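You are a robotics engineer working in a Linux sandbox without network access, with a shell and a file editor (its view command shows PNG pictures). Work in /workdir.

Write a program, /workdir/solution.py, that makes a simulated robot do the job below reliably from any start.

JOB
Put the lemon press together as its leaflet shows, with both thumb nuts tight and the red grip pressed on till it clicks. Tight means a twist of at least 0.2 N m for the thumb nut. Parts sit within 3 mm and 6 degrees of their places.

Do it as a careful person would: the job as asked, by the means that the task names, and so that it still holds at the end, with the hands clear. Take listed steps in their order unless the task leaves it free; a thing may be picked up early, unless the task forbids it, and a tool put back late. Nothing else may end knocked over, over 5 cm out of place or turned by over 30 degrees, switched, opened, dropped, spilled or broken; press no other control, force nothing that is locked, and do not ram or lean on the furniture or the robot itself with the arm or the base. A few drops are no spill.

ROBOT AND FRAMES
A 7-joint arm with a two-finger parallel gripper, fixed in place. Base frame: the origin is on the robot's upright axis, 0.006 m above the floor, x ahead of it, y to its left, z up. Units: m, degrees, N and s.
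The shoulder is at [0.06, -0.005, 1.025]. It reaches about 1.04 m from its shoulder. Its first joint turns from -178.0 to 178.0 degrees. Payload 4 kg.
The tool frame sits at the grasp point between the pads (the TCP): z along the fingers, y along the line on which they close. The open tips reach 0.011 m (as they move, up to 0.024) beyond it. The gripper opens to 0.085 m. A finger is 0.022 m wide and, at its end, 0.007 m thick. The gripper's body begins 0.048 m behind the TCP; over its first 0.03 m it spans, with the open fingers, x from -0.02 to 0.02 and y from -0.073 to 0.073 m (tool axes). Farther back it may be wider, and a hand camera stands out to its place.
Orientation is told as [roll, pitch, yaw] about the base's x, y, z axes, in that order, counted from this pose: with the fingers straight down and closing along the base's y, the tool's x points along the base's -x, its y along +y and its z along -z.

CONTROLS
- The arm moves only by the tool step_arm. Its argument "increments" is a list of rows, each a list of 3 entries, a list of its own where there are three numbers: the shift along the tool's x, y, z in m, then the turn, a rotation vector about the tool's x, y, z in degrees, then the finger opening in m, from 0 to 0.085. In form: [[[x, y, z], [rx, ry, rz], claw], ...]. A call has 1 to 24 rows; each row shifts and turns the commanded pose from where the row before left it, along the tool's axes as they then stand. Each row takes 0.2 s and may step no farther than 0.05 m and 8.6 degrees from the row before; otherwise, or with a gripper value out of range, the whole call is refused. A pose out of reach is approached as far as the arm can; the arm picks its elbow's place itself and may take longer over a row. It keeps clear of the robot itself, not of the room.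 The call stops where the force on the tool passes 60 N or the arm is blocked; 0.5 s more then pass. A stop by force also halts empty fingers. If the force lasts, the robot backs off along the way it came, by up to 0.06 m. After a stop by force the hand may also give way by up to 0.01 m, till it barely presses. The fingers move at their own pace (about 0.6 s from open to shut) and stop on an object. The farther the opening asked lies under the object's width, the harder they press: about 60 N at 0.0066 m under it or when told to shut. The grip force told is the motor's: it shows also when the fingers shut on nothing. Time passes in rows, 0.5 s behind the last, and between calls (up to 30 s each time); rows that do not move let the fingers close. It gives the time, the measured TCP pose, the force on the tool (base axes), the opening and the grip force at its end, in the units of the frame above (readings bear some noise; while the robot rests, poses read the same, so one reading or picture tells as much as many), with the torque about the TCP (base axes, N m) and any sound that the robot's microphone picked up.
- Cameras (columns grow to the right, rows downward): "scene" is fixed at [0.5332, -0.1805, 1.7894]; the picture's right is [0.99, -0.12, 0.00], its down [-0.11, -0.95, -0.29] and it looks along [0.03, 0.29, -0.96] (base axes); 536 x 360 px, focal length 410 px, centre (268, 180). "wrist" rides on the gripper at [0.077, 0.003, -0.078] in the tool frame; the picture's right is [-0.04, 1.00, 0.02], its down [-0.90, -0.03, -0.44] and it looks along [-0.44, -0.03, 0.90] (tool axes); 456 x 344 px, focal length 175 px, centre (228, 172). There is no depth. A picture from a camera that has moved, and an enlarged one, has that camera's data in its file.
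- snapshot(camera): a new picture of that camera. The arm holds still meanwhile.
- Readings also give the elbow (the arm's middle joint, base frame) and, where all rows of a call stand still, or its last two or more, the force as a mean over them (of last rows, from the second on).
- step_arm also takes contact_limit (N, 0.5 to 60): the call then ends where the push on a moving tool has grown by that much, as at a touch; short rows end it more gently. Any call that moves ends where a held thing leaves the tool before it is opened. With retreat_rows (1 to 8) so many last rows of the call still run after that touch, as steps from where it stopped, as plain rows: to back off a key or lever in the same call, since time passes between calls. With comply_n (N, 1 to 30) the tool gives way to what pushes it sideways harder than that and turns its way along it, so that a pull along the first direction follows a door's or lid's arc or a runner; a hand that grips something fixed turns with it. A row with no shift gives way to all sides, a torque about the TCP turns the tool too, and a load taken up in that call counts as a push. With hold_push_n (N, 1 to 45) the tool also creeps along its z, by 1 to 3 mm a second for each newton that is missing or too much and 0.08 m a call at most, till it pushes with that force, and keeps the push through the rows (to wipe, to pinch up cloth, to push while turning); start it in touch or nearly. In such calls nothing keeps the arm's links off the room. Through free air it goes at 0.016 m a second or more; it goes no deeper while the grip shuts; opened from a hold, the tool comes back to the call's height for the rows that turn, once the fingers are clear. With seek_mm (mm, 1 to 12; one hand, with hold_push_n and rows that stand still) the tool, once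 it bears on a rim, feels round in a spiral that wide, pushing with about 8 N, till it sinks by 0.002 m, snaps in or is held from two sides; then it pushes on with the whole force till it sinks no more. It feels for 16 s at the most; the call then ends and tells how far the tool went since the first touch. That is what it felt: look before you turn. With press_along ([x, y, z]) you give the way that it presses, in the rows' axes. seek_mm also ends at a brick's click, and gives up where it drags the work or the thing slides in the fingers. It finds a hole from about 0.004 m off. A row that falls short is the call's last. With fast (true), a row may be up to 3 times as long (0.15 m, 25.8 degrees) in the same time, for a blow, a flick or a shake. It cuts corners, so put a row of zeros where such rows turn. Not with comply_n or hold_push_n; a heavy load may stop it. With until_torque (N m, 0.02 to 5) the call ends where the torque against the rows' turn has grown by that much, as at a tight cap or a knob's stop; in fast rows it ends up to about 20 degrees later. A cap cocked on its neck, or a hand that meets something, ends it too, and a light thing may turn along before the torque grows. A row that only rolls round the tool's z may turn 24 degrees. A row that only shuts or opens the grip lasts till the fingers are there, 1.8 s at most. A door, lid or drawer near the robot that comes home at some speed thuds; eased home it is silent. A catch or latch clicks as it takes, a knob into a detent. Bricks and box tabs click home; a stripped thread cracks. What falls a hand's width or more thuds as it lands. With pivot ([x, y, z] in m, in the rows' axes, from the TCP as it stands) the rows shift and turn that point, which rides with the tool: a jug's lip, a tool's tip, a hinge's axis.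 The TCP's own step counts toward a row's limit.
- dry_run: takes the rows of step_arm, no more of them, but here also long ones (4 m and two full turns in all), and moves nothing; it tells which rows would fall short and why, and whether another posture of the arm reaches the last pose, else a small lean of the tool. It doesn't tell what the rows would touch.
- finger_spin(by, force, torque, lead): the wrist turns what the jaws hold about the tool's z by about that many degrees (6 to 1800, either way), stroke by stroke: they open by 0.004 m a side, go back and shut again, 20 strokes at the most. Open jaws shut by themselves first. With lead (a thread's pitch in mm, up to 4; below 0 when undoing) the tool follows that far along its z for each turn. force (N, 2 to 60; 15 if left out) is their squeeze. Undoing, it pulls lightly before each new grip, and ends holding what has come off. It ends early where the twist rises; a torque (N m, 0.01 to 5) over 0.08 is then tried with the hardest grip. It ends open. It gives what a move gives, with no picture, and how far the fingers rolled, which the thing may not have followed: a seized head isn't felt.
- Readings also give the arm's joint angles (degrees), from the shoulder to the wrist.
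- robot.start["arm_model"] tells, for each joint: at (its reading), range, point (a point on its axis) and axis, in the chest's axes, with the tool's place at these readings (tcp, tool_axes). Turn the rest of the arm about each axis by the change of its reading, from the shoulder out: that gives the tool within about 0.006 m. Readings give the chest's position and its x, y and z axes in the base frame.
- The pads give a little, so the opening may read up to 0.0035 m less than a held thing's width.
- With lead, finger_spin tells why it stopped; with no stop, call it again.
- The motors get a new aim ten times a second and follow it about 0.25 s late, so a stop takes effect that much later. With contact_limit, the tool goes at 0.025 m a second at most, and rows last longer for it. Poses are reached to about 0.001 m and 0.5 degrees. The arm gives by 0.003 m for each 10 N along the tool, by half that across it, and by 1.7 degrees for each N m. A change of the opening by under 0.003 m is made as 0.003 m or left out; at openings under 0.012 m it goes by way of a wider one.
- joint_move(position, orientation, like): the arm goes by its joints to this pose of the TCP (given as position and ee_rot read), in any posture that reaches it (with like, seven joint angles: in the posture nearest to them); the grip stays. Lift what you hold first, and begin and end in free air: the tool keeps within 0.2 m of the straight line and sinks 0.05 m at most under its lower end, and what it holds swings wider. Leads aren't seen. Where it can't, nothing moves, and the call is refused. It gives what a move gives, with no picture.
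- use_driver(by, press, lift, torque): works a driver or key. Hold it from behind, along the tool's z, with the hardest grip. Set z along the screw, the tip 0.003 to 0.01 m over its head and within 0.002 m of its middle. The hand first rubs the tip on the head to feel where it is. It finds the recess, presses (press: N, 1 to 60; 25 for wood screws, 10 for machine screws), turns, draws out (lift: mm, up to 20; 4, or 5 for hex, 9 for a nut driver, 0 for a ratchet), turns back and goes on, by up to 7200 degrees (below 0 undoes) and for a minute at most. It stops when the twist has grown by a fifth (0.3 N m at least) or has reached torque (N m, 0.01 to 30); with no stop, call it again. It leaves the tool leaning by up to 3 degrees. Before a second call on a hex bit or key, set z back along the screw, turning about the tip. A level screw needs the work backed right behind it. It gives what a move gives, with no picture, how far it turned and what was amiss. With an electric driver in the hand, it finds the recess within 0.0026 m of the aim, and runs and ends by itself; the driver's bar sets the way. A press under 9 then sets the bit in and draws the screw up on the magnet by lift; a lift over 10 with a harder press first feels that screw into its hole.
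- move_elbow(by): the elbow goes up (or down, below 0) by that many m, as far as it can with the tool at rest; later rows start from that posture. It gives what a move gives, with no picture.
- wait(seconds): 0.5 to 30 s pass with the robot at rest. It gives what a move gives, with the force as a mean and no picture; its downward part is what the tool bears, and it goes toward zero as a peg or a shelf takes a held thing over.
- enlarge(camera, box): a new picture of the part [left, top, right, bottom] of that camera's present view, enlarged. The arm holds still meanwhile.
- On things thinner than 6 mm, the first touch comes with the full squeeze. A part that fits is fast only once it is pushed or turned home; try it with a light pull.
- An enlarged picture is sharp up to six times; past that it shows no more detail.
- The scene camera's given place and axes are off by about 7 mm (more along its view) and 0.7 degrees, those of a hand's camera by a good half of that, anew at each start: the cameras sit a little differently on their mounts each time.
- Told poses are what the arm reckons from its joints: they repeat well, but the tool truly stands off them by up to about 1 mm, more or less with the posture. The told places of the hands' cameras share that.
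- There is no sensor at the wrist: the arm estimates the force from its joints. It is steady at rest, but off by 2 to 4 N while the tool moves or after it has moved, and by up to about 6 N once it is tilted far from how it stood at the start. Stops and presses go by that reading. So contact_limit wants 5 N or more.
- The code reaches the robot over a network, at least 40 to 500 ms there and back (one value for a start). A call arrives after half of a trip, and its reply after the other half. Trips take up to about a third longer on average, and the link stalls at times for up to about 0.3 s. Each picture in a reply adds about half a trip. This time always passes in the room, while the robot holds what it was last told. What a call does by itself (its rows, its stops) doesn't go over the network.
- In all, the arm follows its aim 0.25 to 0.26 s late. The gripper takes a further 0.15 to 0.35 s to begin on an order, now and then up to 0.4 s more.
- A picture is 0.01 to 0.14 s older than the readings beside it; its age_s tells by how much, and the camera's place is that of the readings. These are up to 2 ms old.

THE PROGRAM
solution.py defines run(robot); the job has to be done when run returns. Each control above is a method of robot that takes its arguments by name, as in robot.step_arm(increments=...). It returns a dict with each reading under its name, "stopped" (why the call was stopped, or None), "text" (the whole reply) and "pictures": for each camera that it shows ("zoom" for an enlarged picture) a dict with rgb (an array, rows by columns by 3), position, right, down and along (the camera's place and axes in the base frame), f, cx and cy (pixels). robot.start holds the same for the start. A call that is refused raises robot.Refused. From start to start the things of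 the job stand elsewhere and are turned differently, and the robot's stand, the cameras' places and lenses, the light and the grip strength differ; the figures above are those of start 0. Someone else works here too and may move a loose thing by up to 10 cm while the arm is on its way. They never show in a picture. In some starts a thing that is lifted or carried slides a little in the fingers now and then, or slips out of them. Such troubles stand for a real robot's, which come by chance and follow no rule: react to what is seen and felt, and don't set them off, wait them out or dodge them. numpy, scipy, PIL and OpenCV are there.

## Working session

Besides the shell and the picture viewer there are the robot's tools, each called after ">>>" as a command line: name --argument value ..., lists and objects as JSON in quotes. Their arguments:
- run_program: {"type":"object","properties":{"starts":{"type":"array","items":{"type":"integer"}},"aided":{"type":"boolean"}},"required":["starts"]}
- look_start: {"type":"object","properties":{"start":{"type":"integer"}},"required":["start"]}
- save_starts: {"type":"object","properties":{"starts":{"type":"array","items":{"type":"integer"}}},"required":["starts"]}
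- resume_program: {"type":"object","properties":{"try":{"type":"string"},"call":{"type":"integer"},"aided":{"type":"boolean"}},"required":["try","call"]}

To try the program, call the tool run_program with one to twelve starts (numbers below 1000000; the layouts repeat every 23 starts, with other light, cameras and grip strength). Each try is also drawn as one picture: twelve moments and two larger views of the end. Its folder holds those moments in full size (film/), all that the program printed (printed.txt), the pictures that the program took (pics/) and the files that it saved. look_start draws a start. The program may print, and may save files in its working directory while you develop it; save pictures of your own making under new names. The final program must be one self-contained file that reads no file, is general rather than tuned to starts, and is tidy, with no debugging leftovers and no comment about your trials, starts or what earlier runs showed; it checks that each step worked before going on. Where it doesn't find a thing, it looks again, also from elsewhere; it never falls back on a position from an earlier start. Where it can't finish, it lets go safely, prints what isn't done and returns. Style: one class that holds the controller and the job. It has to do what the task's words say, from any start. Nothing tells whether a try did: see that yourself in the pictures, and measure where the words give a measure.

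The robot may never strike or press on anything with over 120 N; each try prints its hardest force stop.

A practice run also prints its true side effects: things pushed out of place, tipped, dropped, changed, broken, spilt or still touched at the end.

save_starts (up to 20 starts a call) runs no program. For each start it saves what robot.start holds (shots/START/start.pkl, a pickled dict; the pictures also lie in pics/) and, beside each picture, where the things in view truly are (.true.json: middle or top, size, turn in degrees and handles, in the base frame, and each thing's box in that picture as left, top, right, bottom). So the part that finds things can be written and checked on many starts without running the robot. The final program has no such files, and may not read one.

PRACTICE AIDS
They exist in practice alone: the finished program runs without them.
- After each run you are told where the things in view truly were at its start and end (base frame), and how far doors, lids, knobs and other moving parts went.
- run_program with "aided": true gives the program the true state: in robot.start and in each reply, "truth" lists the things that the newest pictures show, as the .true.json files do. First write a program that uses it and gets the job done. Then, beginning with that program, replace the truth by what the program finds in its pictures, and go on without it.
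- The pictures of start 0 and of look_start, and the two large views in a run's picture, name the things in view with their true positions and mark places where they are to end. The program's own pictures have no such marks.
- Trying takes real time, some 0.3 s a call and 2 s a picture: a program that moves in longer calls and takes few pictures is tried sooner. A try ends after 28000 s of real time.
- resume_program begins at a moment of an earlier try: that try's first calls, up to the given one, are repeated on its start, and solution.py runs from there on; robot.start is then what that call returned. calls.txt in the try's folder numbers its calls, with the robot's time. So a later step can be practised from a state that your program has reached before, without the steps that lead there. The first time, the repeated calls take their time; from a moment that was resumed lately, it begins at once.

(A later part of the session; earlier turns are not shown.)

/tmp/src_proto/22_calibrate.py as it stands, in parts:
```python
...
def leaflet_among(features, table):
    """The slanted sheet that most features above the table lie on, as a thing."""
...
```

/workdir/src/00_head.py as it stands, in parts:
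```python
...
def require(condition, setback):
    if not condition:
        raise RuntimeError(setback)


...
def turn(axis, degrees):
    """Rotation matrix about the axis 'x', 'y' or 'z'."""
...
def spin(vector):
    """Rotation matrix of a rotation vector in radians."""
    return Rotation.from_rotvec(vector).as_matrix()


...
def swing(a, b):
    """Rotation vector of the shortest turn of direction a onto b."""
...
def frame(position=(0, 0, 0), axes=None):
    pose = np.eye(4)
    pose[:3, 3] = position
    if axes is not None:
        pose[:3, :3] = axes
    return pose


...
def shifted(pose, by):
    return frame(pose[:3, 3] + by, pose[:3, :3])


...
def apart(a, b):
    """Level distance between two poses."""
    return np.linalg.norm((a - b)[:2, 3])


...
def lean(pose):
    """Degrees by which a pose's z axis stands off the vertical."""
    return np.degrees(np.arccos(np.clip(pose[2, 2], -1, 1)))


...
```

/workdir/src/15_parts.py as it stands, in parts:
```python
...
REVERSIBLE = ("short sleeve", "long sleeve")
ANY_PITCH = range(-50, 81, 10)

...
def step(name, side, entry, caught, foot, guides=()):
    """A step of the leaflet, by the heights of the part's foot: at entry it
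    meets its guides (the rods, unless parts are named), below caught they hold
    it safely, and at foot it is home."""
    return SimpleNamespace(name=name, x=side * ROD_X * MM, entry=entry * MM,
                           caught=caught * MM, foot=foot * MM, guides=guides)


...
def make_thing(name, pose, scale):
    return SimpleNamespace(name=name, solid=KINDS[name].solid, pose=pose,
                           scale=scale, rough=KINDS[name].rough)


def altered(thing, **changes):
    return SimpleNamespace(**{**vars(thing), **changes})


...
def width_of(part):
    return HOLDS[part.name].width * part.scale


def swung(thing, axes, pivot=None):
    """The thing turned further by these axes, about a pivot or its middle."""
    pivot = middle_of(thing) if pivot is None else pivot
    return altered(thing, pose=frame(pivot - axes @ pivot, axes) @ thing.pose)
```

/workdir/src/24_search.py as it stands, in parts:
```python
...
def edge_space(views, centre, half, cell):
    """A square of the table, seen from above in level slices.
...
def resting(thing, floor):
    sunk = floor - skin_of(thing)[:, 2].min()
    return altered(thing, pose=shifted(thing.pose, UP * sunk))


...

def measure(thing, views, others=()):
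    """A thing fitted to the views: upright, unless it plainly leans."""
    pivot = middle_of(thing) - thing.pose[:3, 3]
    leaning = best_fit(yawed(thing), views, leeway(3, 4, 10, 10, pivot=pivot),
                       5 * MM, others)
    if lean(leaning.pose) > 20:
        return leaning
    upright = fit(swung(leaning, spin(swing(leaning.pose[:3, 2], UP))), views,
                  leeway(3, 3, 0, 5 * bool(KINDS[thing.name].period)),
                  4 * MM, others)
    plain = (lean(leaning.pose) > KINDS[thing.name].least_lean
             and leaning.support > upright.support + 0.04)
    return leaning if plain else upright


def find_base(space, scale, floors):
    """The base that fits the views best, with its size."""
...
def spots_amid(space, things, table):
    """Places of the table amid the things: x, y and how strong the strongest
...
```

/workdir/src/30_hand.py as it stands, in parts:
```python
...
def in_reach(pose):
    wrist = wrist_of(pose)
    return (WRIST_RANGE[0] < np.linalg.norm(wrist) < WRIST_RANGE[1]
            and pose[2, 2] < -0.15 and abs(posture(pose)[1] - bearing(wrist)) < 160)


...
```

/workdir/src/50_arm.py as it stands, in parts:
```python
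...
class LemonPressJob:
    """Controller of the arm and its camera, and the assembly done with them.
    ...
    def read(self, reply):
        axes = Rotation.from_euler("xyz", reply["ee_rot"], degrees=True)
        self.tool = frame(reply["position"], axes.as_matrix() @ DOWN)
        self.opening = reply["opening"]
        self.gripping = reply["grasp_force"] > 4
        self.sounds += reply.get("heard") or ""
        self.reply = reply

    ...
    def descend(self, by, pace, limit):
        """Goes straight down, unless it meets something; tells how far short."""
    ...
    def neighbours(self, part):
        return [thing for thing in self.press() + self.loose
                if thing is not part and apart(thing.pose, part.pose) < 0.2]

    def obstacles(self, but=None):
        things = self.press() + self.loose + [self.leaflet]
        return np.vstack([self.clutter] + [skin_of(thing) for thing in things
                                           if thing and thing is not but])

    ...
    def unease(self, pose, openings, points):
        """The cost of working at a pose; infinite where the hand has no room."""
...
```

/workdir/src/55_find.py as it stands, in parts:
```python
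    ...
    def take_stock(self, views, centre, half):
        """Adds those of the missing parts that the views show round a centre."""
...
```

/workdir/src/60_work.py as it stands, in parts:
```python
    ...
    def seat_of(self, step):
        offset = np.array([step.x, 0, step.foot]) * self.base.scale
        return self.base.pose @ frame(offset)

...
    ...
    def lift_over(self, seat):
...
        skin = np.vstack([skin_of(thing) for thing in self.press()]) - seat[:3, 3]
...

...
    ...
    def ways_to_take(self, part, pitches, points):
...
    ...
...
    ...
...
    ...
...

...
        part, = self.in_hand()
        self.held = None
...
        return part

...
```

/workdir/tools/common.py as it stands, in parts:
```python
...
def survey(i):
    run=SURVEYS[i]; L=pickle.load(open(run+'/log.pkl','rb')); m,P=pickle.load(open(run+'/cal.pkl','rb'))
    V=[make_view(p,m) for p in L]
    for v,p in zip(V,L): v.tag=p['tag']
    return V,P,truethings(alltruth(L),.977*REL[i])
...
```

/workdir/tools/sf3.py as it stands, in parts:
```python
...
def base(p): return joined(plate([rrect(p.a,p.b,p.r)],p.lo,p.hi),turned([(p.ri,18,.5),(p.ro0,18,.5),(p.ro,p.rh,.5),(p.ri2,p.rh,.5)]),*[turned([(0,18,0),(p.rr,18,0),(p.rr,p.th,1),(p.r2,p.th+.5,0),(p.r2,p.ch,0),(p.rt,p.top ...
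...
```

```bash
                                         hand_axes(azimuth + 90 * side, 15))))
            views.append(self.view(spot, 1.5))
        return views

    def locate(self, name):
        """The loose parts of a kind. A missing one is looked for near where
        one last was, and then all over the table."""
        strayed, self.strayed = self.strayed, None
        if strayed:
            spot = strayed.pose[:3, 3]
            self.take_stock(self.look_round(spot), spot, 0.24)
        if self.missing(name):
            spot = self.base.pose[:3, 3]
            _, tiles = self.sweep(bearing(spot - SHOULDER) + np.random.uniform(-9, 9))
            self.take_stock([make_view(tile, self.mount) for tile in tiles],
                            spot, 0.7)
        parts = [part for part in self.loose if part.name == name]
        require(parts, "it is nowhere to be seen")
        return parts

    def shift_press(self, base_pose):
        change = base_pose @ inverse(self.base.pose)
        for thing in self.press():
            thing.pose = change @ thing.pose

    def confirm_press(self, base):
        """Where a fit doesn't show the press, finds it anew."""
        if base.support > 0.7 * SEEN:
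            return
        spot = self.base.pose[:3, 3]
        space = edge_space(self.look_round(spot), spot, 0.25, 4 * MM)
        base = find_base(space, self.base.scale, [self.table])
        require(base.support > 0.5 * SEEN, "the press is nowhere to be seen")
        yaw = wrap(bearing(base.pose[:, 0]) - bearing(self.base.pose[:, 0]), 180)
        self.shift_press(frame(np.r_[base.pose[:2, 3], self.table],
                               turn("z", yaw) @ self.base.pose[:3, :3]))
        raise RuntimeError("the press was not in its place")

E
cat > src/60_work.py <<'E'
    # ------------------------------------------------------------ planning

    def seat_of(self, step):
        offset = np.array([step.x, 0, step.foot]) * self.base.scale
        return self.base.pose @ frame(offset)

    def free_spot(self):
        """A level place in easy reach, as far as may be from all things."""
        places, edges = self.spots[:, :2], self.spots[:, 2]
        room = cKDTree(self.obstacles()[:, :2]).query(places)[0]
        reach = np.linalg.norm(places - SHOULDER[:2], axis=1)
        cost = (20 * np.maximum(edges - 0.3, 0) + 20 * np.exp(-room / 0.04)
                + 100 * np.maximum(abs(reach - 0.5) - 0.14, 0))
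        return frame(np.r_[places[cost.argmin()], self.table])

    def lift_over(self, seat):
        """How far above a seat a part is when it is clear of the press."""
        skin = np.vstack([skin_of(thing) for thing in self.press()]) - seat[:3, 3]
        near = (apart(seat, self.base.pose) < 0.03) | (np.hypot(*skin.T[:2]) < 0.03)
        return skin[near, 2].max(initial=self.table + PEG - seat[2, 3]) + 0.01

    def placing(self, part, grasp, seat, points):
        """The cheapest way to bring a part so held to a seat: its cost, the
        part's turn about the seat's axis, and the height of its release."""
        period, lift = KINDS[part.name].period, self.lift_over(seat)
        openings = (width_of(part), min(width_of(part) + RELEASE, OPEN))
        best = (np.inf, None, 0)
        for yaw in range(0, 360, 180 if period == 180 else 15):
            twist = frame(axes=turn("z", yaw))
            pose = seat @ twist @ grasp
            if not (in_reach(pose) and in_reach(shifted(pose, UP * lift))):
                continue
            for drop in HOLDS[part.name].drops:
                cost = 1.5 * np.sqrt(drop)
                if cost < best[0]:
                    cost += self.unease(shifted(pose, UP * drop * MM), openings,
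                                        points)
                    if cost < best[0]:
                        best = (cost, twist, drop * MM)
        return best

    def ways_to_take(self, part, pitches, points):
        """All grasps that the part's place allows."""
        width, skin = width_of(part), skin_of(part)
        floor = min(skin[:, 2].min(), self.table + BOARD + 2 * MM) + 1.5 * MM
        poses = [part.pose]
        if part.name in REVERSIBLE and lean(part.pose) > 60:
            poses.append(swung(part, spin(np.pi * part.pose[:3, 0])).pose)
        for pose, pitch in itertools.product(poses, pitches):
            # A bar is taken by the facets of its boss.
            headings = (np.arange(5.6, 360, 11.25) if KINDS[part.name].period == 180
                        else np.arange(0, 360, 15) + bearing(pose[2].round(3)))
            for heading in headings:
                tool = pose @ grasp_of(part, heading, pitch)
                sunk = max(floor - lowest(tool, finger_boxes(width)), 0)
                tool = shifted(tool, UP * sunk)
                if (sunk > 9 * MM or not in_reach(tool)
                        or not in_reach(shifted(tool, UP * 0.05))):
                    continue
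                for slack, price in ((16 * MM, 0), (8 * MM, 3)):
                    opening = min(width + slack, OPEN)
                    cost = price + self.unease(tool, (width, opening), points)
                    hand = np.vstack([BODY_BOXES, finger_boxes(opening)])
                    if cost == np.inf or clearances(tool, hand, skin).min() < 2.5 * MM:
                        continue
                    yield SimpleNamespace(
                        part=part, pose=pose, grasp=inverse(pose) @ tool,
                        pitch=pitch, opening=opening,
                        cost=(cost + 0.5 * sunk / MM + 20 * abs(tool[2, 1])
                              + 0.005 * angle_between(tool, self.aim)))
                    if cost < 3:
                        break

    def best_way(self, parts, seat, pitches):
        """The grasp that best suits both a part's place and a seat, or None."""
        best, least = None, np.inf
        for part in parts:
            points, tried = self.obstacles(but=part), set()
            ways = self.ways_to_take(part, pitches, points)
            for way in sorted(ways, key=lambda way: way.cost):
                fresh = way.pitch not in tried or KINDS[part.name].period == 180
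                if fresh and way.cost < least:
                    tried.add(way.pitch)
                    way.cost += self.placing(part, way.grasp, seat, points)[0]
                    if way.cost < least:
                        best, least = way, way.cost
        return best

    def choose(self, parts, step):
        """How to take one of the parts: for its seat if that can be done, else
        to stand it up nearer, or else to take away what is in its way."""
        ready = [part for part in parts if part.name == step.name
                 and (lean(part.pose) < 8 or part.name in REVERSIBLE)]
        way = self.best_way(ready, self.seat_of(step), HOLDS[step.name].pitches)
        if way:
            return altered(way, fit_to_seat=True)
        near = [other for other in self.loose
                if any(apart(other.pose, part.pose) < 0.11 for part in parts)]
        for group in (parts, near):
            way = self.best_way(group, self.free_spot(), ANY_PITCH)
            if way:
                return altered(way, fit_to_seat=False)
        self.clutter = self.clutter[:0]
        raise RuntimeError("the hand can't get at it")

    # -------------------------------------------------------------- taking

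    def confirm_loose(self, part, found):
        """Takes over a loose part's new fit, or counts the part as strayed."""
        if found.support < SEEN:
            self.loose = [other for other in self.loose if other is not part]
            self.strayed = part
            self.misses.append(part)
            raise RuntimeError("it is not where it was seen")
        part.pose = found.pose

    def inspect(self, way):
        """Measures a loose part from close by."""
        views = []
        for side in (-1, 1):
            pose = way.pose @ way.grasp @ frame((0, side * 0.04, 0))
            self.travel(self.clear(shifted(pose, UP * 0.08)))
            views.append(self.view(skin_of(way.part)))
        self.confirm_loose(way.part,
                           measure(way.part, views, self.neighbours(way.part)))

    def sight_loose(self, part):
        freedom = leeway(1.5, 0.7, 0, 2 * bool(KINDS[part.name].period))
        self.confirm_loose(part, fit(part, [self.view(skin_of(part))], freedom,
                                     3 * MM, self.neighbours(part)))

    def take(self, way):
        part = way.part
        part.pose, self.claw = way.pose, way.opening
        rise = (skin_of(part)[:, 2].max() + 0.012
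                - lowest(part.pose @ way.grasp, finger_boxes(self.claw)))
        self.travel(shifted(part.pose @ way.grasp, UP * rise))
        self.sight_loose(part)
        pose = part.pose @ way.grasp
        self.settle(shifted(pose, UP * rise), 0.8 * MM)
        down = self.descend(self.tool[2, 3] - pose[2, 3], 4 * MM, 7) < 3 * MM
        if down:
            self.sight_loose(part)
            self.set_claw(width_of(part) - HOLDS[part.name].squeeze)
        if not (down and self.gripping
                and abs(self.opening + MM - width_of(part)) < 3.5 * MM):
            self.set_claw(way.opening)
            tips = [[0, side * (self.claw / 2 + 3 * MM), tip_reach(self.claw) - 2 * MM]
                    for side in (-1, 1)]
            self.clutter = np.vstack([self.clutter, apply(self.tool, tips)])
            raise RuntimeError("the fingers did not get round it")
        self.loose = [other for other in self.loose if other is not part]
        self.held = altered(part, pose=inverse(self.tool) @ part.pose,
                            fit_to_seat=way.fit_to_seat)
        self.held.pose[1, 3] -= to_world(self.held, UP * HOLDS[part.name].height)[1]
        self.clutter, self.sounds = self.clutter[:0], ""
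        self.move(shifted(self.aim, UP * 0.04), 0.01)
        self.sight_held()

    def fetch(self, step):
        way = self.choose(self.locate(step.name), step)
        self.claw = way.opening
        self.inspect(way)
        self.take(self.choose([way.part], step))

    def sight_held(self):
        """Measures how the part sits in the fingers, where it may have slid."""
        part, = self.in_hand()
        period, skin = KINDS[part.name].period, skin_of(part)
        views = [altered(self.view(np.vstack([skin, skin - UP * 6 * MM])), load=[])]
        pinch = to_world(part, UP * HOLDS[part.name].height)
        freedom = leeway(1, 0.5, 0.6, 3 * bool(period),
                         pivot=pinch - part.pose[:3, 3])
        found = fit(part, views, freedom, 3 * MM)
        axis = UP if period else self.tool[:3, 1]
        angles = (0, -20, 20) if period == 60 else (0, -7, 7)
        guesses = [altered(guess, pose=shifted(guess.pose, -UP * slide * MM))
                   for guess in [swung(part, spin(axis * np.radians(angle)), pinch)
                                 for angle in angles]
                   for slide in (-3, 0, 4, 8, 12)]
        slid = best_fit(guesses, views, 3 * freedom)
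        if slid.support > found.support + 0.1:
            found = slid
        if found.support < SEEN:
            self.held.fit_to_seat = False
            raise RuntimeError("it sits askew in the fingers")
        self.held.pose = inverse(self.tool) @ found.pose

    # ------------------------------------------------------------- placing

    def tool_for(self, pose, above=0.0):
        """The tool's pose that brings the held part to, or above, this pose."""
        return shifted(pose, UP * above) @ inverse(self.held.pose)

    def foot(self):
        return self.in_hand()[0].pose[2, 3]

    def release(self):
        """Opens the fingers and draws them off the part."""
        part, = self.in_hand()
        self.held = None
        self.set_claw(width_of(part) + RELEASE)
        self.move(shifted(self.aim, UP * 0.03), 0.008)
        return part

    def set_aside(self):
        """Stands the held part up on a free spot of the table."""
        spot = self.free_spot()
        near = np.linalg.norm(self.spots[:, :2] - spot[:2, 3], axis=1) < 0.025
        self.spots[near, 2] += 0.5
        cost, twist, _ = self.placing(self.held, inverse(self.held.pose), spot,
                                      self.obstacles())
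        require(cost < np.inf, "there is no room to set it down")
        self.travel(self.tool_for(spot @ twist, PEG))
        short = self.descend(self.foot() - self.table + 6 * MM, 2 * MM, 6)
        require(short > 2 * MM, "nothing bears it")
        self.loose.append(self.release())

    def vantage(self, hover, side, marks):
        """A pose to one side of hover from which the marks show well."""
        def merit(pose):
            seen = in_sight(self.view_from(pose), marks)
            return seen.mean() - 2 * np.linalg.norm((pose - hover)[:3, 3])

        ahead = turn("z", posture(hover)[1])
        return max((self.clear(shifted(hover, ahead @ [-back, side * 0.045, 0]))
                    for back in (0, 0.03, 0.06, 0.09, 0.12, 0.16)), key=merit)

    def guides_of(self, step):
        """What guides a step's part, each with the points to be looked at."""
        guides = [thing for thing in self.press() if thing.name in step.guides] or [
            altered(self.base, solid=ROD_TIP,
                    pose=self.base.pose @ frame((x * self.base.scale, 0, 0)))
            for x in ([step.x] if step.x else [-ROD_X * MM, ROD_X * MM])]
        for guide in guides:
            skin = guide.solid.skin[:, :3]
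            skin = skin[np.hypot(*skin.T[:2]) < 0.04]
            yield guide, to_world(guide, skin[skin[:, 2] > skin[:, 2].max() - 0.025])

    def sight_seat(self, step, hover):
        """Measures the press from two sides; gives the seat's pose."""
        whole, close = [], []
        marks = [points for _, points in self.guides_of(step)]
        for side in (-1, 1):
            self.travel(self.vantage(hover, side, np.vstack(marks)))
            whole.append(self.view(skin_of(self.base)))
            close += [self.view(points) for points in marks]
        base = fit(self.base, whole + close, leeway(2, 0.5, 0, 2), 4 * MM,
                   self.seated)
        self.confirm_press(base)
        self.shift_press(base.pose)
        places = []
        for guide, _ in self.guides_of(step):
            others = [thing for thing in self.seated if thing is not guide]
            found = fit(guide, close, leeway(1.5, 0.7), 3 * MM, others)
            places.append((found if found.support > 0.8 * SEEN else guide).pose[:3, 3])
        seat = self.seat_of(step)
        seat[:2, 3] = np.mean(places, 0)[:2]
        if KINDS[step.name].period == 180:
            seat[:3, :3] = turn("z", bearing(places[1] - places[0]))
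        return seat

    def insert(self, step, seat, drop):
        """Lowers the held part into its seat, feeling round where it is stopped."""
        entry, caught, home = to_world(
            self.base, np.outer([step.entry, step.caught, step.foot], UP))[:, 2]
        end = home + (drop or -1.5 * MM)
        require(self.descend(self.foot() - entry - 6 * MM, 5 * MM, 9) < 3 * MM,
                "something is in the way to its seat")
        for miss, offset in enumerate(FEELING):
            if miss:
                self.move(shifted(self.aim, UP * 5 * MM), 3 * MM)
            if self.foot() > entry:
                self.sight_held()
            above = self.tool_for(shifted(seat, offset), self.foot() - home)
            self.settle(above, 0.45 * MM if self.foot() > entry else 3 * MM)
            first = max(min(self.foot(), entry) - 0.012, end)
            if self.descend(self.foot() - first, 1.5 * MM, 7) < 1.5 * MM:
                self.descend(self.foot() - end - 0.012, 5 * MM, 12)
                self.descend(self.foot() - end, 1.5 * MM, 8)
            if self.foot() < caught:
                return
        raise RuntimeError("it does not go into its seat")

    def put(self, step):
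        seat = self.seat_of(step)
        lift = self.lift_over(seat)
        cost, twist, drop = self.placing(self.held, inverse(self.held.pose), seat,
                                         self.obstacles())
        if cost == np.inf:
            self.held.fit_to_seat = False
            raise RuntimeError("so held, it can't be brought to its seat")
        seat = self.sight_seat(step, self.tool_for(seat @ twist, lift)) @ twist
        self.sight_held()
        self.travel(self.tool_for(seat, lift))
        self.confirm_press(fit(self.base, [self.view(skin_of(self.base))],
                               leeway(1.5, 0.5, 0, 1), 3 * MM, self.seated))
        self.insert(step, seat, drop)
        if step.name == "thumb nut":
            self.screw_down(seat)
        else:
            self.strayed = self.release()

    def check_seat(self, step):
        """Counts the part that was let go over its seat as seated, if it is."""
        part, seat = self.strayed, self.seat_of(step)
        yaw = bearing(part.pose[:, 0]) - bearing(seat[:, 0])
        yaw *= KINDS[part.name].period != 180
        home = altered(part, pose=seat @ frame(axes=turn("z", yaw)))
        hover, views = self.clear(self.aim), []
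        for side in (-1, 1):
            self.travel(self.vantage(hover, side, skin_of(home)))
            views.append(self.view(skin_of(home)))
        found = measure(home, views, self.press())
        elsewhere = measure(part, views, self.press())
        if elsewhere.support > found.support + 0.05:
            found = elsewhere
        if found.support < SEEN:
            self.locate(part.name)
            raise RuntimeError("it is not in its seat")
        self.strayed = None
        if (np.linalg.norm(middle_of(found) - middle_of(home)) > 3 * MM
                or lean(found.pose) > 5):
            self.loose.append(found)
            raise RuntimeError("it does not sit right")
        self.seated.append(found)

    # ----------------------------------------------------------- fastening

    def spin_nut(self, by):
        """Turns the nut between the fingers; tells whether it came up tight."""
        self.read(self.robot.finger_spin(by=by, force=20, torque=NUT_TORQUE,
                                         lead=np.copysign(THREAD_LEAD, by)))
        self.aim, self.claw = self.tool, self.opening
        return "torque asked for" in (self.reply["stopped"] or "")

    def screw_down(self, seat):
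        """Runs the held nut down its rod until it is tight on the crossbar."""
        nut = self.strayed = self.in_hand()[0]
        self.held = None
        tight = int(self.spin_nut(240))
        for _ in range(10):
            self.set_claw(width_of(nut) + 0.012)
            nut = best_fit(yawed(nut), [self.view(skin_of(nut))],
                           leeway(0.5, 3, 0, 8), 5 * MM)
            require(nut.support > SEEN, "it came off its rod")
            self.strayed = nut
            if tight == 2:
                self.move(shifted(self.aim, UP * 0.03), 0.01)
                return
            grasp = grasp_of(nut, posture(self.aim)[1], 0)
            self.settle(frame(nut.pose[:3, 3]) @ grasp, 0.7 * MM)
            if tight and nut.pose[2, 3] > seat[2, 3] + 2.5 * MM:
                self.spin_nut(-360)
                tight = 0
            elif self.spin_nut(30 if tight else 1800):
                tight += 1
            else:
                tight = 0
        raise TimeoutError("a thumb nut does not come tight")

    def press_home(self, grip):
        """Pushes on the seated grip with the shut fingers until it clicks."""
        top = to_world(grip, UP * KINDS[grip.name].height)
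        above = frame(top + UP * (tip_reach(0) + 0.012),
                      hand_axes(posture(self.aim)[1]))
        for force in (25, 45, 50):
            if "snap" in self.sounds or "click" in self.sounds:
                return
            self.travel(above)
            self.set_claw(0)
            self.settle(above, 0.8 * MM)
            self.descend(0.018, 1.5 * MM, 6)
            self.follow([self.aim] * 12, hold_push_n=force)
            self.move(shifted(above, UP * 0.02), 0.008)
            self.aim = self.tool
        if not ("snap" in self.sounds or "click" in self.sounds):
            raise TimeoutError("the grip does not click")

    # ------------------------------------------------------- the whole job

    def advance(self, step):
        """Does the next thing that a step needs; tells whether it is done."""
        if len(self.seated) > STEPS.index(step):
            if step.name == "palm grip":
                self.press_home(self.seated[-1])
            return True
        if self.held and self.held.fit_to_seat:
            self.put(step)
        elif self.held:
            self.set_aside()
        elif (self.strayed and self.strayed.name == step.name
              and apart(self.strayed.pose, self.seat_of(step)) < 0.02):
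            self.check_seat(step)
        else:
            self.fetch(step)
        return False

    def carry_out(self, step):
        for _ in range(MOST_ACTIONS):
            try:
                if self.advance(step):
                    return
            except (RuntimeError, self.robot.Refused) as setback:
                print(f"{step.name}: {setback}")
                if not self.held:
                    self.rise()
        raise TimeoutError(f"the {step.name} could not be fitted")

    def withdraw(self):
        """Sets down what the hand still holds and takes it clear of the press."""
        for _ in range(3):
            with contextlib.suppress(RuntimeError, self.robot.Refused):
                if self.held:
                    self.set_aside()
                self.rise()
                self.claw = OPEN
                self.travel(self.clear(polar_pose(
                    bearing(wrist_of(self.aim)), 0.4, WORK_HEIGHTS[1] + 0.1, 0, 0)))
                return

    def work(self):
        steps = list(STEPS)
        try:
            self.survey()
            while steps:
                self.carry_out(steps[0])
                steps.pop(0)
            print("The lemon press is assembled.")
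        except (RuntimeError, TimeoutError, self.robot.Refused) as reason:
            print(f"Stopped, as {reason}. Not done:",
                  ", ".join(step.name for step in steps))
        self.withdraw()


E
cat > src/90_run.py <<'E'
def run(robot):
    LemonPressJob(robot).work()
E
python3 - <<'E'
def sub(f,a,b):
    s=open(f).read(); assert s.count(a)>=1,(f,a); open(f,'w').write(s.replace(a,b,1))
sub('/workdir/src/00_head.py','import functools','import contextlib\nimport functools')
sub('/workdir/src/00_head.py','ATTEMPTS = 8\n','MOST_ACTIONS = 18   # takes, puts and checks that one step of the leaflet gets\n')
sub('/workdir/src/00_head.py','BOARD, RAIL','TABLE_HEIGHTS = np.arange(0.68, 0.81, 0.008)\nBOARD, RAIL')
sub('/workdir/src/15_parts.py','ROD_X, ROD_TOP = 68.0, 191.0\n','ROD_X, ROD_TOP = 68.0, 191.0\nUSUAL_SCALE = 0.96\n')
sub('/workdir/src/15_parts.py','ROD_TIP = rod(0, 172)\n','''ROD_TIP = rod(0, 172)
FEELING = [turn("z", 137.5 * i) @ [0.65 * MM * np.sqrt(max(i - 1, 0)), 0, 0]
           for i in range(12)]      # a spiral of aims round a seat
''')
sub('/workdir/src/30_hand.py','OPEN = 0.085\n','OPEN = 0.085\nRELEASE = 5 * MM    # by this much the fingers open beyond a part to let it go\n')
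E
cat > dev_log.py <<'E'


import pickle, time, sys, traceback
np.set_printoptions(suppress=True,linewidth=200,precision=2)
LOG=[]; TRUTH={}; LF=open('log.txt','w'); T0=time.time(); CUR=[None]
def log(*a):
    print(*[round(float(x),3) if isinstance(x,(float,np.floating)) else x for x in a],file=LF,flush=True)
def vs_truth(b):
    ts=TRUTH.get(b.name.replace('base','lemon press base'))
    if not (ts and b.solid is KINDS[b.name].solid): return ''
    c=middle_of(b); t=min(ts,key=lambda t:np.linalg.norm(c-t['centre'])); return f"vs truth {((c-t['centre'])/MM).round(1)} tilt {t['tilt']}"
def spy_fit(name):
    inner=globals()[name]
    def outer(a,*args,**k):
        f=sys._getframe(1); top='self' in f.f_locals
        if top and name=='best_fit': a=list(a)
        b=inner(a,*args,**k)
        if top:
            if name=='best_fit': a=a[len(a)>3]
            R=CUR[0].tool[:3,:3] if f.f_code.co_name=='sight_held' else np.eye(3)
            log(f"  {f.f_code.co_name}.{name} {a.name if a.solid is KINDS[a.name].solid else 'rod'} p{len(LOG)-1} d={((b.pose-a.pose)[:3,3]@R/MM).round(1)} r={np.degrees(rotvec(b.pose[:3,:3]@a.pose[:3,:3].T)@R).round(1)} lean {lean(b.pose):.0f} sup {b.support:.2f} weak {b.weakest:.2f} ev {b.evidence:.0f}",vs_truth(b))
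        return b
    globals()[name]=outer
for _n in ('fit','best_fit','measure'): spy_fit(_n)
class Spy:
    def __init__(s,robot):
        s.robot=robot; s.start=robot.start; s.Refused=robot.Refused; s.n=0; s.note(robot.start)
    def note(s,r):
        if r.get('truth'):
            d={}
            for t in r['truth']: d.setdefault(t['name'],[]).append(t)
            for n,ts in d.items():
                old=TRUTH.get(n,[])
                if len(ts)==1 and len(old)==2:
                    ts=ts+[max(old,key=lambda o:np.linalg.norm(np.subtract(o['centre'],ts[0]['centre'])))]
                TRUTH[n]=ts
    def __getattr__(s,name):
        def call(**k):
            s.n+=1; r=getattr(s.robot,name)(**k); s.note(r)
            if 'position' in r:
                f=sys._getframe(1); st=[]; j=CUR[0]; aim=f.f_locals['way'][-1] if f.f_code.co_name=='follow' else j.aim
                while f and f.f_code.co_name!='run': st.append(f.f_code.co_name); f=f.f_back
                ex={a:b for a,b in r.items() if a in ('stopped','heard','fingers rolled','strokes') and b}
                e=inverse(aim)@frame(r['position'],Rotation.from_euler('xyz',r['ee_rot'],degrees=True).as_matrix()@DOWN)
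                log(f"#{s.n} t{r['time']:.0f} {'<'.join([x for x in st if x not in ('follow','move','outer')][:2])} n{len(k.get('increments',[]))} {(np.array(r['position'])/MM).round(1)} e{(aim[:3,:3]@e[:3,3]/MM).round(1)} {np.degrees(np.linalg.norm(rotvec(e[:3,:3]))):.1f} F{np.round(r['contact_force']).astype(int)} o{r['opening']/MM:.1f} g{r['grasp_force']:.0f}",ex or '')
            return r
        return call
def wrap_method(name,before=None,after=None):
    inner=getattr(LemonPressJob,name)
    def outer(self,*a,**k):
        if before: before(self,*a)
        try: r=inner(self,*a,**k)
        except Exception as e:
            if name=='advance': log('!!!!!',a[0].name,repr(e))
            raise
        if after: after(self,r,*a)
        return r
    setattr(LemonPressJob,name,outer)
S_=lambda ts:[(t.name,t.pose.copy(),t.scale) for t in ts if t]
def _after_picture(self,p,*a):
    f=sys._getframe(2)
    while f.f_code.co_name in ('view','<listcomp>','outer'): f=f.f_back
    q=dict(p,rgb=cv2.imencode('.png',np.ascontiguousarray(p['rgb'],np.uint8))[1],tag=f'{getattr(self,"tag","")} {f.f_code.co_name}'.strip(),n=self.robot.n,mount=self.mount.copy(),truth=dict(TRUTH),held=S_(self.in_hand()),press=S_(self.press()),loose=S_(self.loose)); del q['load']; LOG.append(q)
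STATES={}
def _before_advance(self,st):
    if getattr(self,'st',None) is not st: self.st=st; self.tag=st.name.split()[-1]; log('=====',st.name,'cpu',int(time.process_time()))
    STATES[self.robot.n]=dict(aim=self.aim,claw=self.claw,mount=self.mount,table=self.table,spots=self.spots.copy(),lens=dict(self.lens,rgb=None),press=S_(self.press()),loose=S_(self.loose),held=S_([self.held]),fts=self.held and self.held.fit_to_seat,strayed=S_([self.strayed]),leaflet=self.leaflet and (self.leaflet.pose,self.leaflet.solid.skin),step=STEPS.index(st))
wrap_method('picture',after=_after_picture)
wrap_method('advance',before=_before_advance)
wrap_method('choose',after=lambda s,w,*a: log('  plan',w.part.name,'cost',w.cost,'pitch',w.pitch,'open',w.opening,'direct',w.fit_to_seat,'lean',lean(w.pose),'r',apart(w.pose,frame(SHOULDER))))
wrap_method('take_stock',after=lambda s,r,*a: [log('  stock',t.name,(middle_of(t)/MM).round(),'lean %.0f merit %.2f'%(lean(t.pose),getattr(t,'merit',-1)),vs_truth(t)) for t in s.loose]+[log('  MISSING',n) for n in KINDS if s.missing(n)])
wrap_method('insert',before=lambda s,st,seat,drop: log('  insert drop',drop),after=lambda s,r,st,*a: log('  foot',(s.foot()-s.base.pose[2,3])/s.base.scale/MM,'of',st.foot/MM))
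def main(j): j.work()
def run(robot):
    spy=Spy(robot)
    if RESUME: spy.start=dict(spy.start,pictures=robot.snapshot(camera='wrist')['pictures'])
    j=CUR[0]=LemonPressJob(spy)
    try: main(j)
    except Exception: log(traceback.format_exc()); print(traceback.format_exc()[-500:])
    log('real',time.time()-T0,'cpu',time.process_time())
    pickle.dump(LOG,open('log.pkl','wb')); pickle.dump(STATES,open('states.pkl','wb'))
RESUME=None
E
cat > tools/t_plan.py <<'E'
exec(open('/workdir/tools/common.py').read())
import time
cv2.setNumThreads(1)
st0=pickle.load(open('/workdir/shots/0/start.pkl','rb'))
for i in map(int,sys.argv[1:]):
    V,P,T=survey(i); V=[v for v in V if v.tag.startswith('tile')][:20]; t=time.time()
    j=LemonPressJob(SimpleNamespace(start=st0))
    j.base=find_base(edge_space(V,SHOULDER+[.45,0,0],.7,4*MM),USUAL_SCALE,TABLE_HEIGHTS); j.table=j.base.pose[2,3]; j.leaflet=leaflet_among(P,j.table)
    sp=j.take_stock(V,j.base.pose[:3,3],.64); j.spots=spots_amid(sp,[j.base]+j.loose,j.table)
    print(i,'%.0fs'%(time.time()-t),len(j.loose),' '.join('%s:%.2f/%.0f%s'%(p.name.split()[-1][:4],p.merit,min(np.linalg.norm(middle_of(p)-q.t['centre']) for q in T if q.name==p.name)/MM,'L%d'%lean(p.pose) if lean(p.pose)>1 else '') for p in j.loose).replace('0.','.'))
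    out=[]; t=time.time()
    for st in STEPS:
        for k in range(3):
            try: way=j.choose([p for p in j.loose if p.name==st.name],st)
            except RuntimeError: out.append(st.name+' NONE'); way=SimpleNamespace(part=[p for p in j.loose if p.name==st.name][0]); break
            out.append(way.part.name.split()[-1][:5]+' c%.0f p%d%s'%(way.cost,way.pitch,'' if way.fit_to_seat else ' STAGE'))
            if way.fit_to_seat: break
            way.part.pose=j.free_spot()
        j.loose=[q for q in j.loose if q is not way.part]; j.seated.append(altered(way.part,pose=j.seat_of(st)))
    print('  %.0fs'%(time.time()-t),' | '.join(out),flush=True)
E
(timeout 560 python3 tools/t_plan.py 0 1 2 3 4 5 > /tmp/a.txt 2>&1 & timeout 560 python3 tools/t_plan.py 6 7 8 9 10 11 > /tmp/b.txt 2>&1; wait); cat /tmp/a.txt /tmp/b.txt
```

```text
0 19s 14 brid:.58/1 cros:.48/1 stra:.60/1 plun:.42/2 beak:.52/2 grip:.57/1 cone:.56/1 bush:.49/1 nut:.55/1 nut:.47/1 slee:.40/1 slee:.27/1 slee:.39/1 slee:.39/0
  5s sleev c8 p-40 | sleev c9 p-40 | beake c2 p0 | bridg c2 p0 | strai c9 p10 | cone c9 p0 | plung c3 p20 | sleev c6 p0 | sleev c6 p0 | cross c2 p0 | bush c9 p30 | nut c1 p0 | nut c2 p0 | grip c3 p20
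1 18s 14 brid:.65/0 cros:.55/1L4 stra:.63/1 plun:.27/2 beak:.52/1 grip:.75/1L49 cone:.64/1 bush:.46/1 nut:.54/1 nut:.41/2L20 slee:.58/1 slee:.55/1 slee:.49/1 slee:.42/1
  7s sleev c8 p-40 | sleev c8 p-40 | beake c2 p0 | bridg c3 p0 | strai c4 p0 | cone c8 p0 | plung c2 p20 | sleev c6 p0 | sleev c6 p0 | cross c2 p0 | bush c5 p-10 | nut c1 p0 | nut c2 p20 STAGE | nut c0 p0 | grip c2 p20 STAGE | grip c0 p0
2 19s 14 brid:.56/1 cros:.49/0 stra:.62/1 plun:.38/1 beak:.60/1 grip:.65/2L47 cone:.58/1 bush:.47/1 nut:.50/1 nut:.46/1 slee:.44/1 slee:.43/2 slee:.33/1 slee:.30/2
  6s sleev c8 p-40 | sleev c9 p-40 | beake c2 p0 | bridg c3 p0 | strai c2 p0 | cone c11 p10 | plung c2 p20 | sleev c6 p0 | sleev c6 p0 | cross c1 p0 | bush c2 p0 | nut c1 p0 | nut c3 p0 | palm grip NONE
3 20s 14 brid:.55/2 cros:.40/3 stra:.56/3 plun:.39/3 beak:.50/3 grip:.56/3L39 cone:.60/3 bush:.39/4 nut:.44/3 nut:.39/3 slee:.46/3 slee:.34/3 slee:.33/2 slee:.27/2
  7s sleev c8 p-40 | sleev c10 p-40 | beake c2 p0 | bridg c3 p0 | strai c2 p0 | cone c9 p0 | plung c2 p20 | sleev c7 p0 | sleev c6 p0 | cross c1 p0 | bush c6 p10 | nut c1 p0 | nut c1 p0 | grip c2 p-20 STAGE | grip c0 p0
4 21s 14 brid:.55/0 cros:.44/0 stra:.59/1 plun:.40/1 beak:.49/3 grip:.75/1L41 cone:.67/5L13 bush:.38/1 nut:.44/1 nut:.32/0 slee:.35/0 slee:.30/1 slee:.29/1 slee:.26/1
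  8s sleev c9 p-40 | sleev c9 p-40 | beake c2 p0 | bridg c3 p0 | strai c2 p0 | cone c2 p30 STAGE | cone c8 p0 | plung c2 p20 | sleev c7 p-10 | sleev c6 p0 | cross c1 p-10 | bush c2 p0 | nut c1 p0 | nut c1 p10 STAGE | nut c1 p0 | grip c2 p-20 STAGE | grip c0 p0
5 22s 14 brid:.56/1 cros:.48/1 stra:.57/1 plun:.34/1 beak:.46/0 grip:.62/1 cone:.51/1 bush:.38/1 nut:.47/2 nut:.40/1 slee:.46/1 slee:.44/2 slee:.41/1 slee:.30/2L88
  6s sleev c9 p-40 | sleev c34 p80 | beake c2 p0 | bridg c3 p0 | strai c2 p0 | cone c8 p0 | plung c0 p0 | sleev c6 p0 | sleev c6 p0 | cross c2 p0 | bush c5 p10 | nut c1 p0 | nut c1 p0 | grip c0 p0
6 18s 14 brid:.57/1 cros:.45/2 stra:.56/2 plun:.30/3 beak:.53/4 grip:.71/5 cone:.61/2 bush:.41/3 nut:.44/2 nut:.43/2 slee:.41/2 slee:.36/2 slee:.42/2 slee:.29/3
  5s sleev c8 p-40 | sleev c13 p-40 | beake c2 p0 | bridg c3 p0 | strai c9 p10 | cone c10 p0 | plung c6 p40 | sleev c6 p0 | sleev c6 p10 | cross c1 p0 | bush c8 p30 | nut c1 p0 | nut c3 p0 | grip c2 p20
7 18s 14 brid:.63/1 cros:.48/3 stra:.61/2 plun:.41/1 beak:.53/1 grip:.80/0 cone:.69/1 bush:.41/3 nut:.54/1 nut:.48/3 slee:.55/1 slee:.42/2 slee:.42/2 slee:.42/2
  6s sleev c9 p-40 | sleev c9 p-40 | beake c2 p0 | bridg c4 p0 | strai c2 p0 | cone c10 p0 | plung c3 p30 | sleev c6 p0 | sleev c6 p0 | cross c2 p0 | bush c5 p10 | nut c1 p0 | nut c1 p0 | grip c1 p-10
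8 19s 14 brid:.62/0 cros:.48/1 stra:.61/1 plun:.33/1 beak:.52/2 grip:.66/3 cone:.51/1 bush:.44/1 nut:.47/1 nut:.47/1 slee:.46/1 slee:.39/1 slee:.43/1 slee:.33/1
  6s sleev c8 p-40 | sleev c8 p-40 | beake c2 p0 | bridg c2 p0 | strai c2 p0 | cone c8 p0 | plung c2 p20 | sleev c6 p0 | sleev c6 p0 | cross c1 p0 | bush c6 p20 | nut c1 p0 | nut c1 p0 | grip c1 p-10
9 18s 14 brid:.61/2 cros:.51/2 stra:.61/4 plun:.40/4 beak:.55/3 grip:.76/2 cone:.61/4 bush:.45/4 nut:.50/2 nut:.49/3 slee:.48/3 slee:.46/3 slee:.43/2 slee:.43/2
  7s sleev c9 p-40 | sleev c9 p-40 | beake c2 p0 | bridg c6 p0 | strai c21 p50 | cone c12 p10 | plung c3 p20 | sleev c6 p0 | sleev c6 p0 | cross c2 p0 | bush c3 p0 | nut c1 p0 | nut c1 p0 | grip c0 p0
10 22s 14 brid:.58/1 cros:.47/1 stra:.53/2 plun:.44/1 beak:.50/3 grip:.73/1 cone:.56/1 bush:.46/1 nut:.48/1 nut:.41/1 slee:.48/1 slee:.47/1 slee:.34/1 slee:.33/1
  7s sleev c9 p-40 | sleev c15 p-40 | beake c1 p0 | bridg c3 p0 | strai c2 p0 | cone c8 p0 | plung c1 p10 | sleev c6 p0 | sleev c6 p0 | cross c1 p0 | bush c2 p0 | nut c1 p0 | nut c1 p0 | grip c0 p0
11 22s 14 brid:.58/1 cros:.48/1 stra:.59/2 plun:.49/2 beak:.50/3 grip:.70/1 cone:.57/2 bush:.47/1 nut:.50/1 nut:.43/0 slee:.47/0 slee:.44/1 slee:.31/1 slee:.31/0
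  7s sleev c9 p-40 | sleev c13 p-40 | beake c2 p0 | bridg c4 p0 | strai c2 p0 | cone c13 p10 | plung c1 p-10 | sleev c7 p0 | sleev c6 p0 | cross c2 p-10 | bush c8 p30 | nut c1 p0 | nut c1 p0 | grip c0 p0
```

```bash
cd /workdir && cat > tools/ed.py <<'E'
def sub(f,a,b,n=1):
    f='/workdir/'+f if '/' in f or f.startswith('dev') else [x for x in __import__('glob').glob('/workdir/src/'+f+'*')][0]
    s=open(f).read(); assert s.count(a)>=1,(f,a); assert n==0 or s.count(a)==1,('many',f,a); open(f,'w').write(s.replace(a,b))
def cut(f,a,b,new):
    f=[x for x in __import__('glob').glob('/workdir/src/'+f+'*')][0]
    s=open(f).read(); i=s.index(a); j=s.index(b,i+1) if b else len(s); open(f,'w').write(s[:i]+new+s[j:])
E
python3 - <<'E'
exec(open('/workdir/tools/ed.py').read())
sub('15','ANY_PITCH = range(-50, 81, 10)','ANY_PITCH = range(-70, 71, 10)')
cut('60','    def placing(','    def ways_to_take','''    def placing(self, part, grasp, seat, points, tilts=(0,)):
        """The cheapest way to bring a part so held to a seat: its cost, the
        part's pose in the seat's frame, and the height of its release."""
        period, lift = KINDS[part.name].period, self.lift_over(seat)
        openings = (width_of(part), min(width_of(part) + RELEASE, OPEN))
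        best = (np.inf, None, 0)
        for tilt in tilts:
            axes = spin(grasp[:3, 1] * np.radians(tilt))
            tilted = resting(altered(part, pose=frame(axes=axes)), 0).pose
            for yaw in range(0, 360, 180 if period == 180 else 15):
                twist = frame(axes=turn("z", yaw)) @ (tilted if tilt else frame())
                pose = seat @ twist @ grasp
                if not (in_reach(pose) and in_reach(shifted(pose, UP * lift))):
                    continue
                for drop in HOLDS[part.name].drops:
                    cost = 1.5 * np.sqrt(drop) + 0.4 * abs(tilt)
                    if cost < best[0]:
                        cost += self.unease(shifted(pose, UP * drop * MM),
                                            openings, points)
                        if cost < best[0]:
                            best = (cost, twist, drop * MM)
        return best

''')
sub('60','def best_way(self, parts, seat, pitches):','def best_way(self, parts, seat, pitches, aside):')
sub('60','''            ways = self.ways_to_take(part, pitches, points)
''','''            ways = self.ways_to_take(part, pitches, points)
            tilts = resting_tilts(part) if aside else (0,)
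''')
sub('60','''                    way.cost += self.placing(part, way.grasp, seat, points)[0]
                    if way.cost < least:
                        best, least = way, way.cost
''','''                    way.cost += self.placing(part, way.grasp, seat, points, tilts)[0]
                    if way.cost < least:
                        best, least = altered(way, aside=aside), way.cost
''')
cut('60','        way = self.best_way(ready','        self.clutter = self.clutter[:0]\n        raise','''        direct = self.best_way(ready, self.seat_of(step), HOLDS[step.name].pitches,
                               False)
        if direct and (direct.cost < 17 or direct.part.aside):
            return direct
        spot, pitches = self.free_spot(), range(-180, 180, 10)
        near = [other for other in self.loose
                if any(apart(other.pose, part.pose) < 0.11 for part in parts)]
        way = (self.best_way(parts, spot, pitches, True) or direct
               or self.best_way(near, spot, pitches, True))
        if way:
            return way
''')
sub('60','fit_to_seat=way.fit_to_seat)','aside=way.aside, tilts=resting_tilts(part))')
sub('60','self.held.fit_to_seat = False','self.held.aside = True',0)
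sub('60','''        if self.held and self.held.fit_to_seat:
            self.put(step)
        elif self.held:
            self.set_aside()
''','''        if self.held and self.held.aside:
            self.set_aside()
        elif self.held:
            self.put(step)
''')
sub('60','''spot,
                                      self.obstacles())
        require(cost''','''spot,
                                      self.obstacles(), self.held.tilts)
        require(cost''')
sub('60','''        short = self.descend(self.foot() - self.table + 6 * MM, 2 * MM, 6)
''','''        short = self.descend(PEG + 6 * MM, 2 * MM, 6)
''')
sub('60','"""Stands the held part up on a free spot of the table."""','"""Sets the held part down on a free spot of the table."""')
sub('60','''        self.confirm_loose(way.part,
                           measure(way.part, views, self.neighbours(way.part)))
''','''        fits = [measure(guess, views, self.neighbours(way.part))
                for guess in rocked(way.part)]
        self.confirm_loose(way.part, max(fits, key=lambda found: found.support))
''')
sub('15','''                           scale=scale, rough=KINDS[name].rough)''','''                           scale=scale, rough=KINDS[name].rough, aside=False)''')
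sub('15','''def swung(''','''def resting_tilts(part):
    """How a part may be set down: upright, as it lay, or half way round."""
    tilt = lean(part.pose)
    return (0,) + (90, -90) * (tilt > 130).item() + (tilt, -tilt) * (tilt > 8).item()


def swung(''')
sub('24','''def measure(''','''def rocked(thing):
    """Guesses that cover the ways in which a rounded thing may stand."""
    tilts = KINDS[thing.name].tilts[1:]
    upright = swung(thing, spin(swing(thing.pose[:3, 2], UP)))
    return [thing] + [upright] * len(tilts) + [
        swung(upright, turn("z", yaw) @ turn("y", tilt))
        for tilt in tilts for yaw in range(0, 360, 45)]


def measure(''')
sub('dev_log.py',"'direct',w.fit_to_seat","'aside',w.aside")
sub('dev_log.py',"fts=self.held and self.held.fit_to_seat","aside=self.held and self.held.aside")
sub('dev_log.py',"top='self' in f.f_locals","top='self' in f.f_locals; f=f.f_back if f.f_code.co_name[0]=='<' else f")
sub('tools/t_plan.py',"'' if way.fit_to_seat else ' STAGE'","' STAGE'*way.aside")
sub('tools/t_plan.py',"if way.fit_to_seat: break","if not way.aside: break")
sub('tools/t_plan.py',"way.part.pose=j.free_spot()","tl=resting_tilts(way.part); sp=j.free_spot(); way.part.pose=sp@j.placing(way.part,way.grasp,sp,j.obstacles(way.part),tl)[1]; way.part.aside=True; out[-1]+=' L%d'%lean(way.part.pose)")
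E
(timeout 560 python3 tools/t_plan.py 1 2 4 > /tmp/a.txt 2>&1 & timeout 560 python3 tools/t_plan.py 5 9 10 > /tmp/b.txt 2>&1; wait); cat /tmp/a.txt /tmp/b.txt | grep -v "s 14 brid"
```

```text
  7s sleev c8 p-40 | sleev c8 p-40 | beake c2 p0 | bridg c3 p0 | strai c4 p0 | cone c8 p0 | plung c2 p20 | sleev c6 p0 | sleev c6 p0 | cross c2 p0 | bush c5 p-10 | nut c1 p0 | nut c2 p20 STAGE L0 | nut c0 p0 | grip c2 p20 STAGE L0 | grip c0 p0
  6s sleev c8 p-40 | sleev c9 p-40 | beake c2 p0 | bridg c3 p0 | strai c2 p0 | cone c11 p10 | plung c2 p20 | sleev c6 p0 | sleev c6 p0 | cross c1 p0 | bush c2 p0 | nut c1 p0 | nut c3 p0 | grip c34 p70 STAGE L47 | grip c2 p20 STAGE L0 | grip c0 p0
  7s sleev c9 p-40 | sleev c9 p-40 | beake c2 p0 | bridg c3 p0 | strai c2 p0 | cone c2 p30 STAGE L0 | cone c8 p0 | plung c2 p20 | sleev c7 p-10 | sleev c6 p0 | cross c1 p-10 | bush c2 p0 | nut c1 p0 | nut c1 p10 STAGE L0 | nut c1 p0 | grip c2 p-20 STAGE L0 | grip c0 p0
  6s sleev c9 p-40 | sleev c24 p-70 STAGE L0 | sleev c9 p-40 | beake c2 p0 | bridg c3 p0 | strai c2 p0 | cone c8 p0 | plung c0 p0 | sleev c6 p0 | sleev c6 p0 | cross c2 p0 | bush c5 p10 | nut c1 p0 | nut c1 p0 | grip c0 p0
  7s sleev c9 p-40 | sleev c9 p-40 | beake c2 p0 | bridg c6 p0 | strai c4 p30 STAGE L0 | strai c2 p0 | cone c12 p10 | plung c3 p20 | sleev c6 p0 | sleev c6 p0 | cross c2 p0 | bush c3 p0 | nut c1 p0 | nut c1 p0 | grip c0 p0
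  6s sleev c9 p-40 | sleev c15 p-40 | beake c1 p0 | bridg c3 p0 | strai c2 p0 | cone c8 p0 | plung c1 p10 | sleev c6 p0 | sleev c6 p0 | cross c1 p0 | bush c2 p0 | nut c1 p0 | nut c1 p0 | grip c0 p0
```

```bash
cd /workdir && cat > /tmp/p5.py <<'E'
exec(open('/workdir/tools/common.py').read())
st0=pickle.load(open('/workdir/shots/0/start.pkl','rb'))
V,P,T=survey(5); V=[v for v in V if v.tag.startswith('tile')][:20]
j=LemonPressJob(SimpleNamespace(start=st0))
j.base=find_base(edge_space(V,SHOULDER+[.45,0,0],.7,4*MM),USUAL_SCALE,TABLE_HEIGHTS); j.table=j.base.pose[2,3]; j.leaflet=leaflet_among(P,j.table)
sp=j.take_stock(V,j.base.pose[:3,3],.64); j.spots=spots_amid(sp,[j.base]+j.loose,j.table)
p=j.loose[-1]; print(p.name,p.pose,j.base.pose[:3,3],j.free_spot()[:3,3]); pts=j.obstacles(p)
W=sorted(j.ways_to_take(p,range(-90,91,10),pts),key=lambda w:w.cost)
for w in W[:16]:
    t=w.pose@w.grasp
    print(w.pitch,'%.1f'%w.cost,t[:3,2],t[2,1].round(2),'seat %.1f'%j.placing(p,w.grasp,j.seat_of(STEPS[1]),pts)[0],'stage %.1f'%j.placing(p,w.grasp,j.free_spot(),pts)[0])
E
timeout 200 python3 /tmp/p5.py
```

```text
short sleeve [[-0.0047 -0.9973 -0.0736  0.3858]
 [ 0.0269 -0.0737  0.9969 -0.0164]
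 [-0.9996  0.0027  0.0272  0.7394]
 [ 0.      0.      0.      1.    ]] [ 0.4602 -0.157   0.7315] [ 0.5102 -0.017   0.7315]
-90 1.1 [-0.0017  0.0271 -0.9996] 0.0 seat inf stage inf
90 1.7 [-0.0017  0.0271 -0.9996] -0.0 seat inf stage inf
-80 2.1 [-0.0144  0.1998 -0.9797] 0.0 seat 21.6 stage inf
-70 5.2 [-0.0267  0.3665 -0.93  ] 0.0 seat 20.0 stage 19.2
90 9.0 [-0.2597  0.0072 -0.9657] 0.26 seat inf stage inf
-80 9.6 [ 0.2398  0.2177 -0.9461] 0.26 seat 22.5 stage inf
-80 10.6 [-0.2686  0.1802 -0.9463] -0.26 seat 22.5 stage inf
-70 12.0 [-0.2692  0.3477 -0.8981] -0.26 seat 21.2 stage 19.3
-70 12.6 [ 0.2159  0.3835 -0.898 ] 0.26 seat 21.3 stage 19.3
-90 13.4 [-0.2597  0.0072 -0.9657] -0.26 seat inf stage inf
80 15.2 [ 0.2398  0.2177 -0.9461] -0.26 seat 18.6 stage 24.8
80 18.5 [ 0.2654 -0.1285 -0.9555] 0.26 seat 18.7 stage 24.8
-80 18.5 [ 0.2654 -0.1285 -0.9555] -0.26 seat 22.3 stage inf
```

```bash
cd /workdir && python3 - <<'E'
import pickle
s=pickle.load(open('shots/0/start.pkl','rb')); m=s['arm_model']
print({k:v for k,v in m.items() if k!='joints'} if isinstance(m,dict) else '')
for j in m['joints']: print(j)
E
```

```text
{'at': [-0.31, 12.16, 17.69, 85.54, -3.65, 82.91, -161.72], 'range': [[-175.0, 175.0], [-126.0, 126.0], [-175.0, 175.0], [2.0, 145.0], [-175.0, 175.0], [-117.0, 117.0], [-175.0, 175.0]], 'point': [[0.06, 0.0, -0.1284], [0.06, -0.0054, 0.0], [0.1043, -0.012, 0.2057], [0.1505, -0.0062, 0.4109], [0.349, -0.0643, 0.3846], [0.449, -0.0968, 0.3715], [0.4489, -0.0967, 0.204]], 'axis': [[0.0, 0.0, 1.0], [0.0054, 1.0, 0.0], [-0.2107, 0.0011, -0.9776], [0.3022, 0.9511, -0.064], [-0.9432, 0.3081, 0.1241], [0.3104, 0.9506, -0.0008], [0.0009, 0.0006, 1.0]], 'slides': [False, False, False, False, False, False, False], 'tcp': [0.4488, -0.0968, 0.062], 'tool_axes':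 [[-1.0, -0.0034, 0.0009], [-0.0034, 1.0, -0.0006], [-0.0009, -0.0006, -1.0]]}Traceback (most recent call last):
  File "<stdin>", line 4, in <module>
KeyError: 'joints'
```

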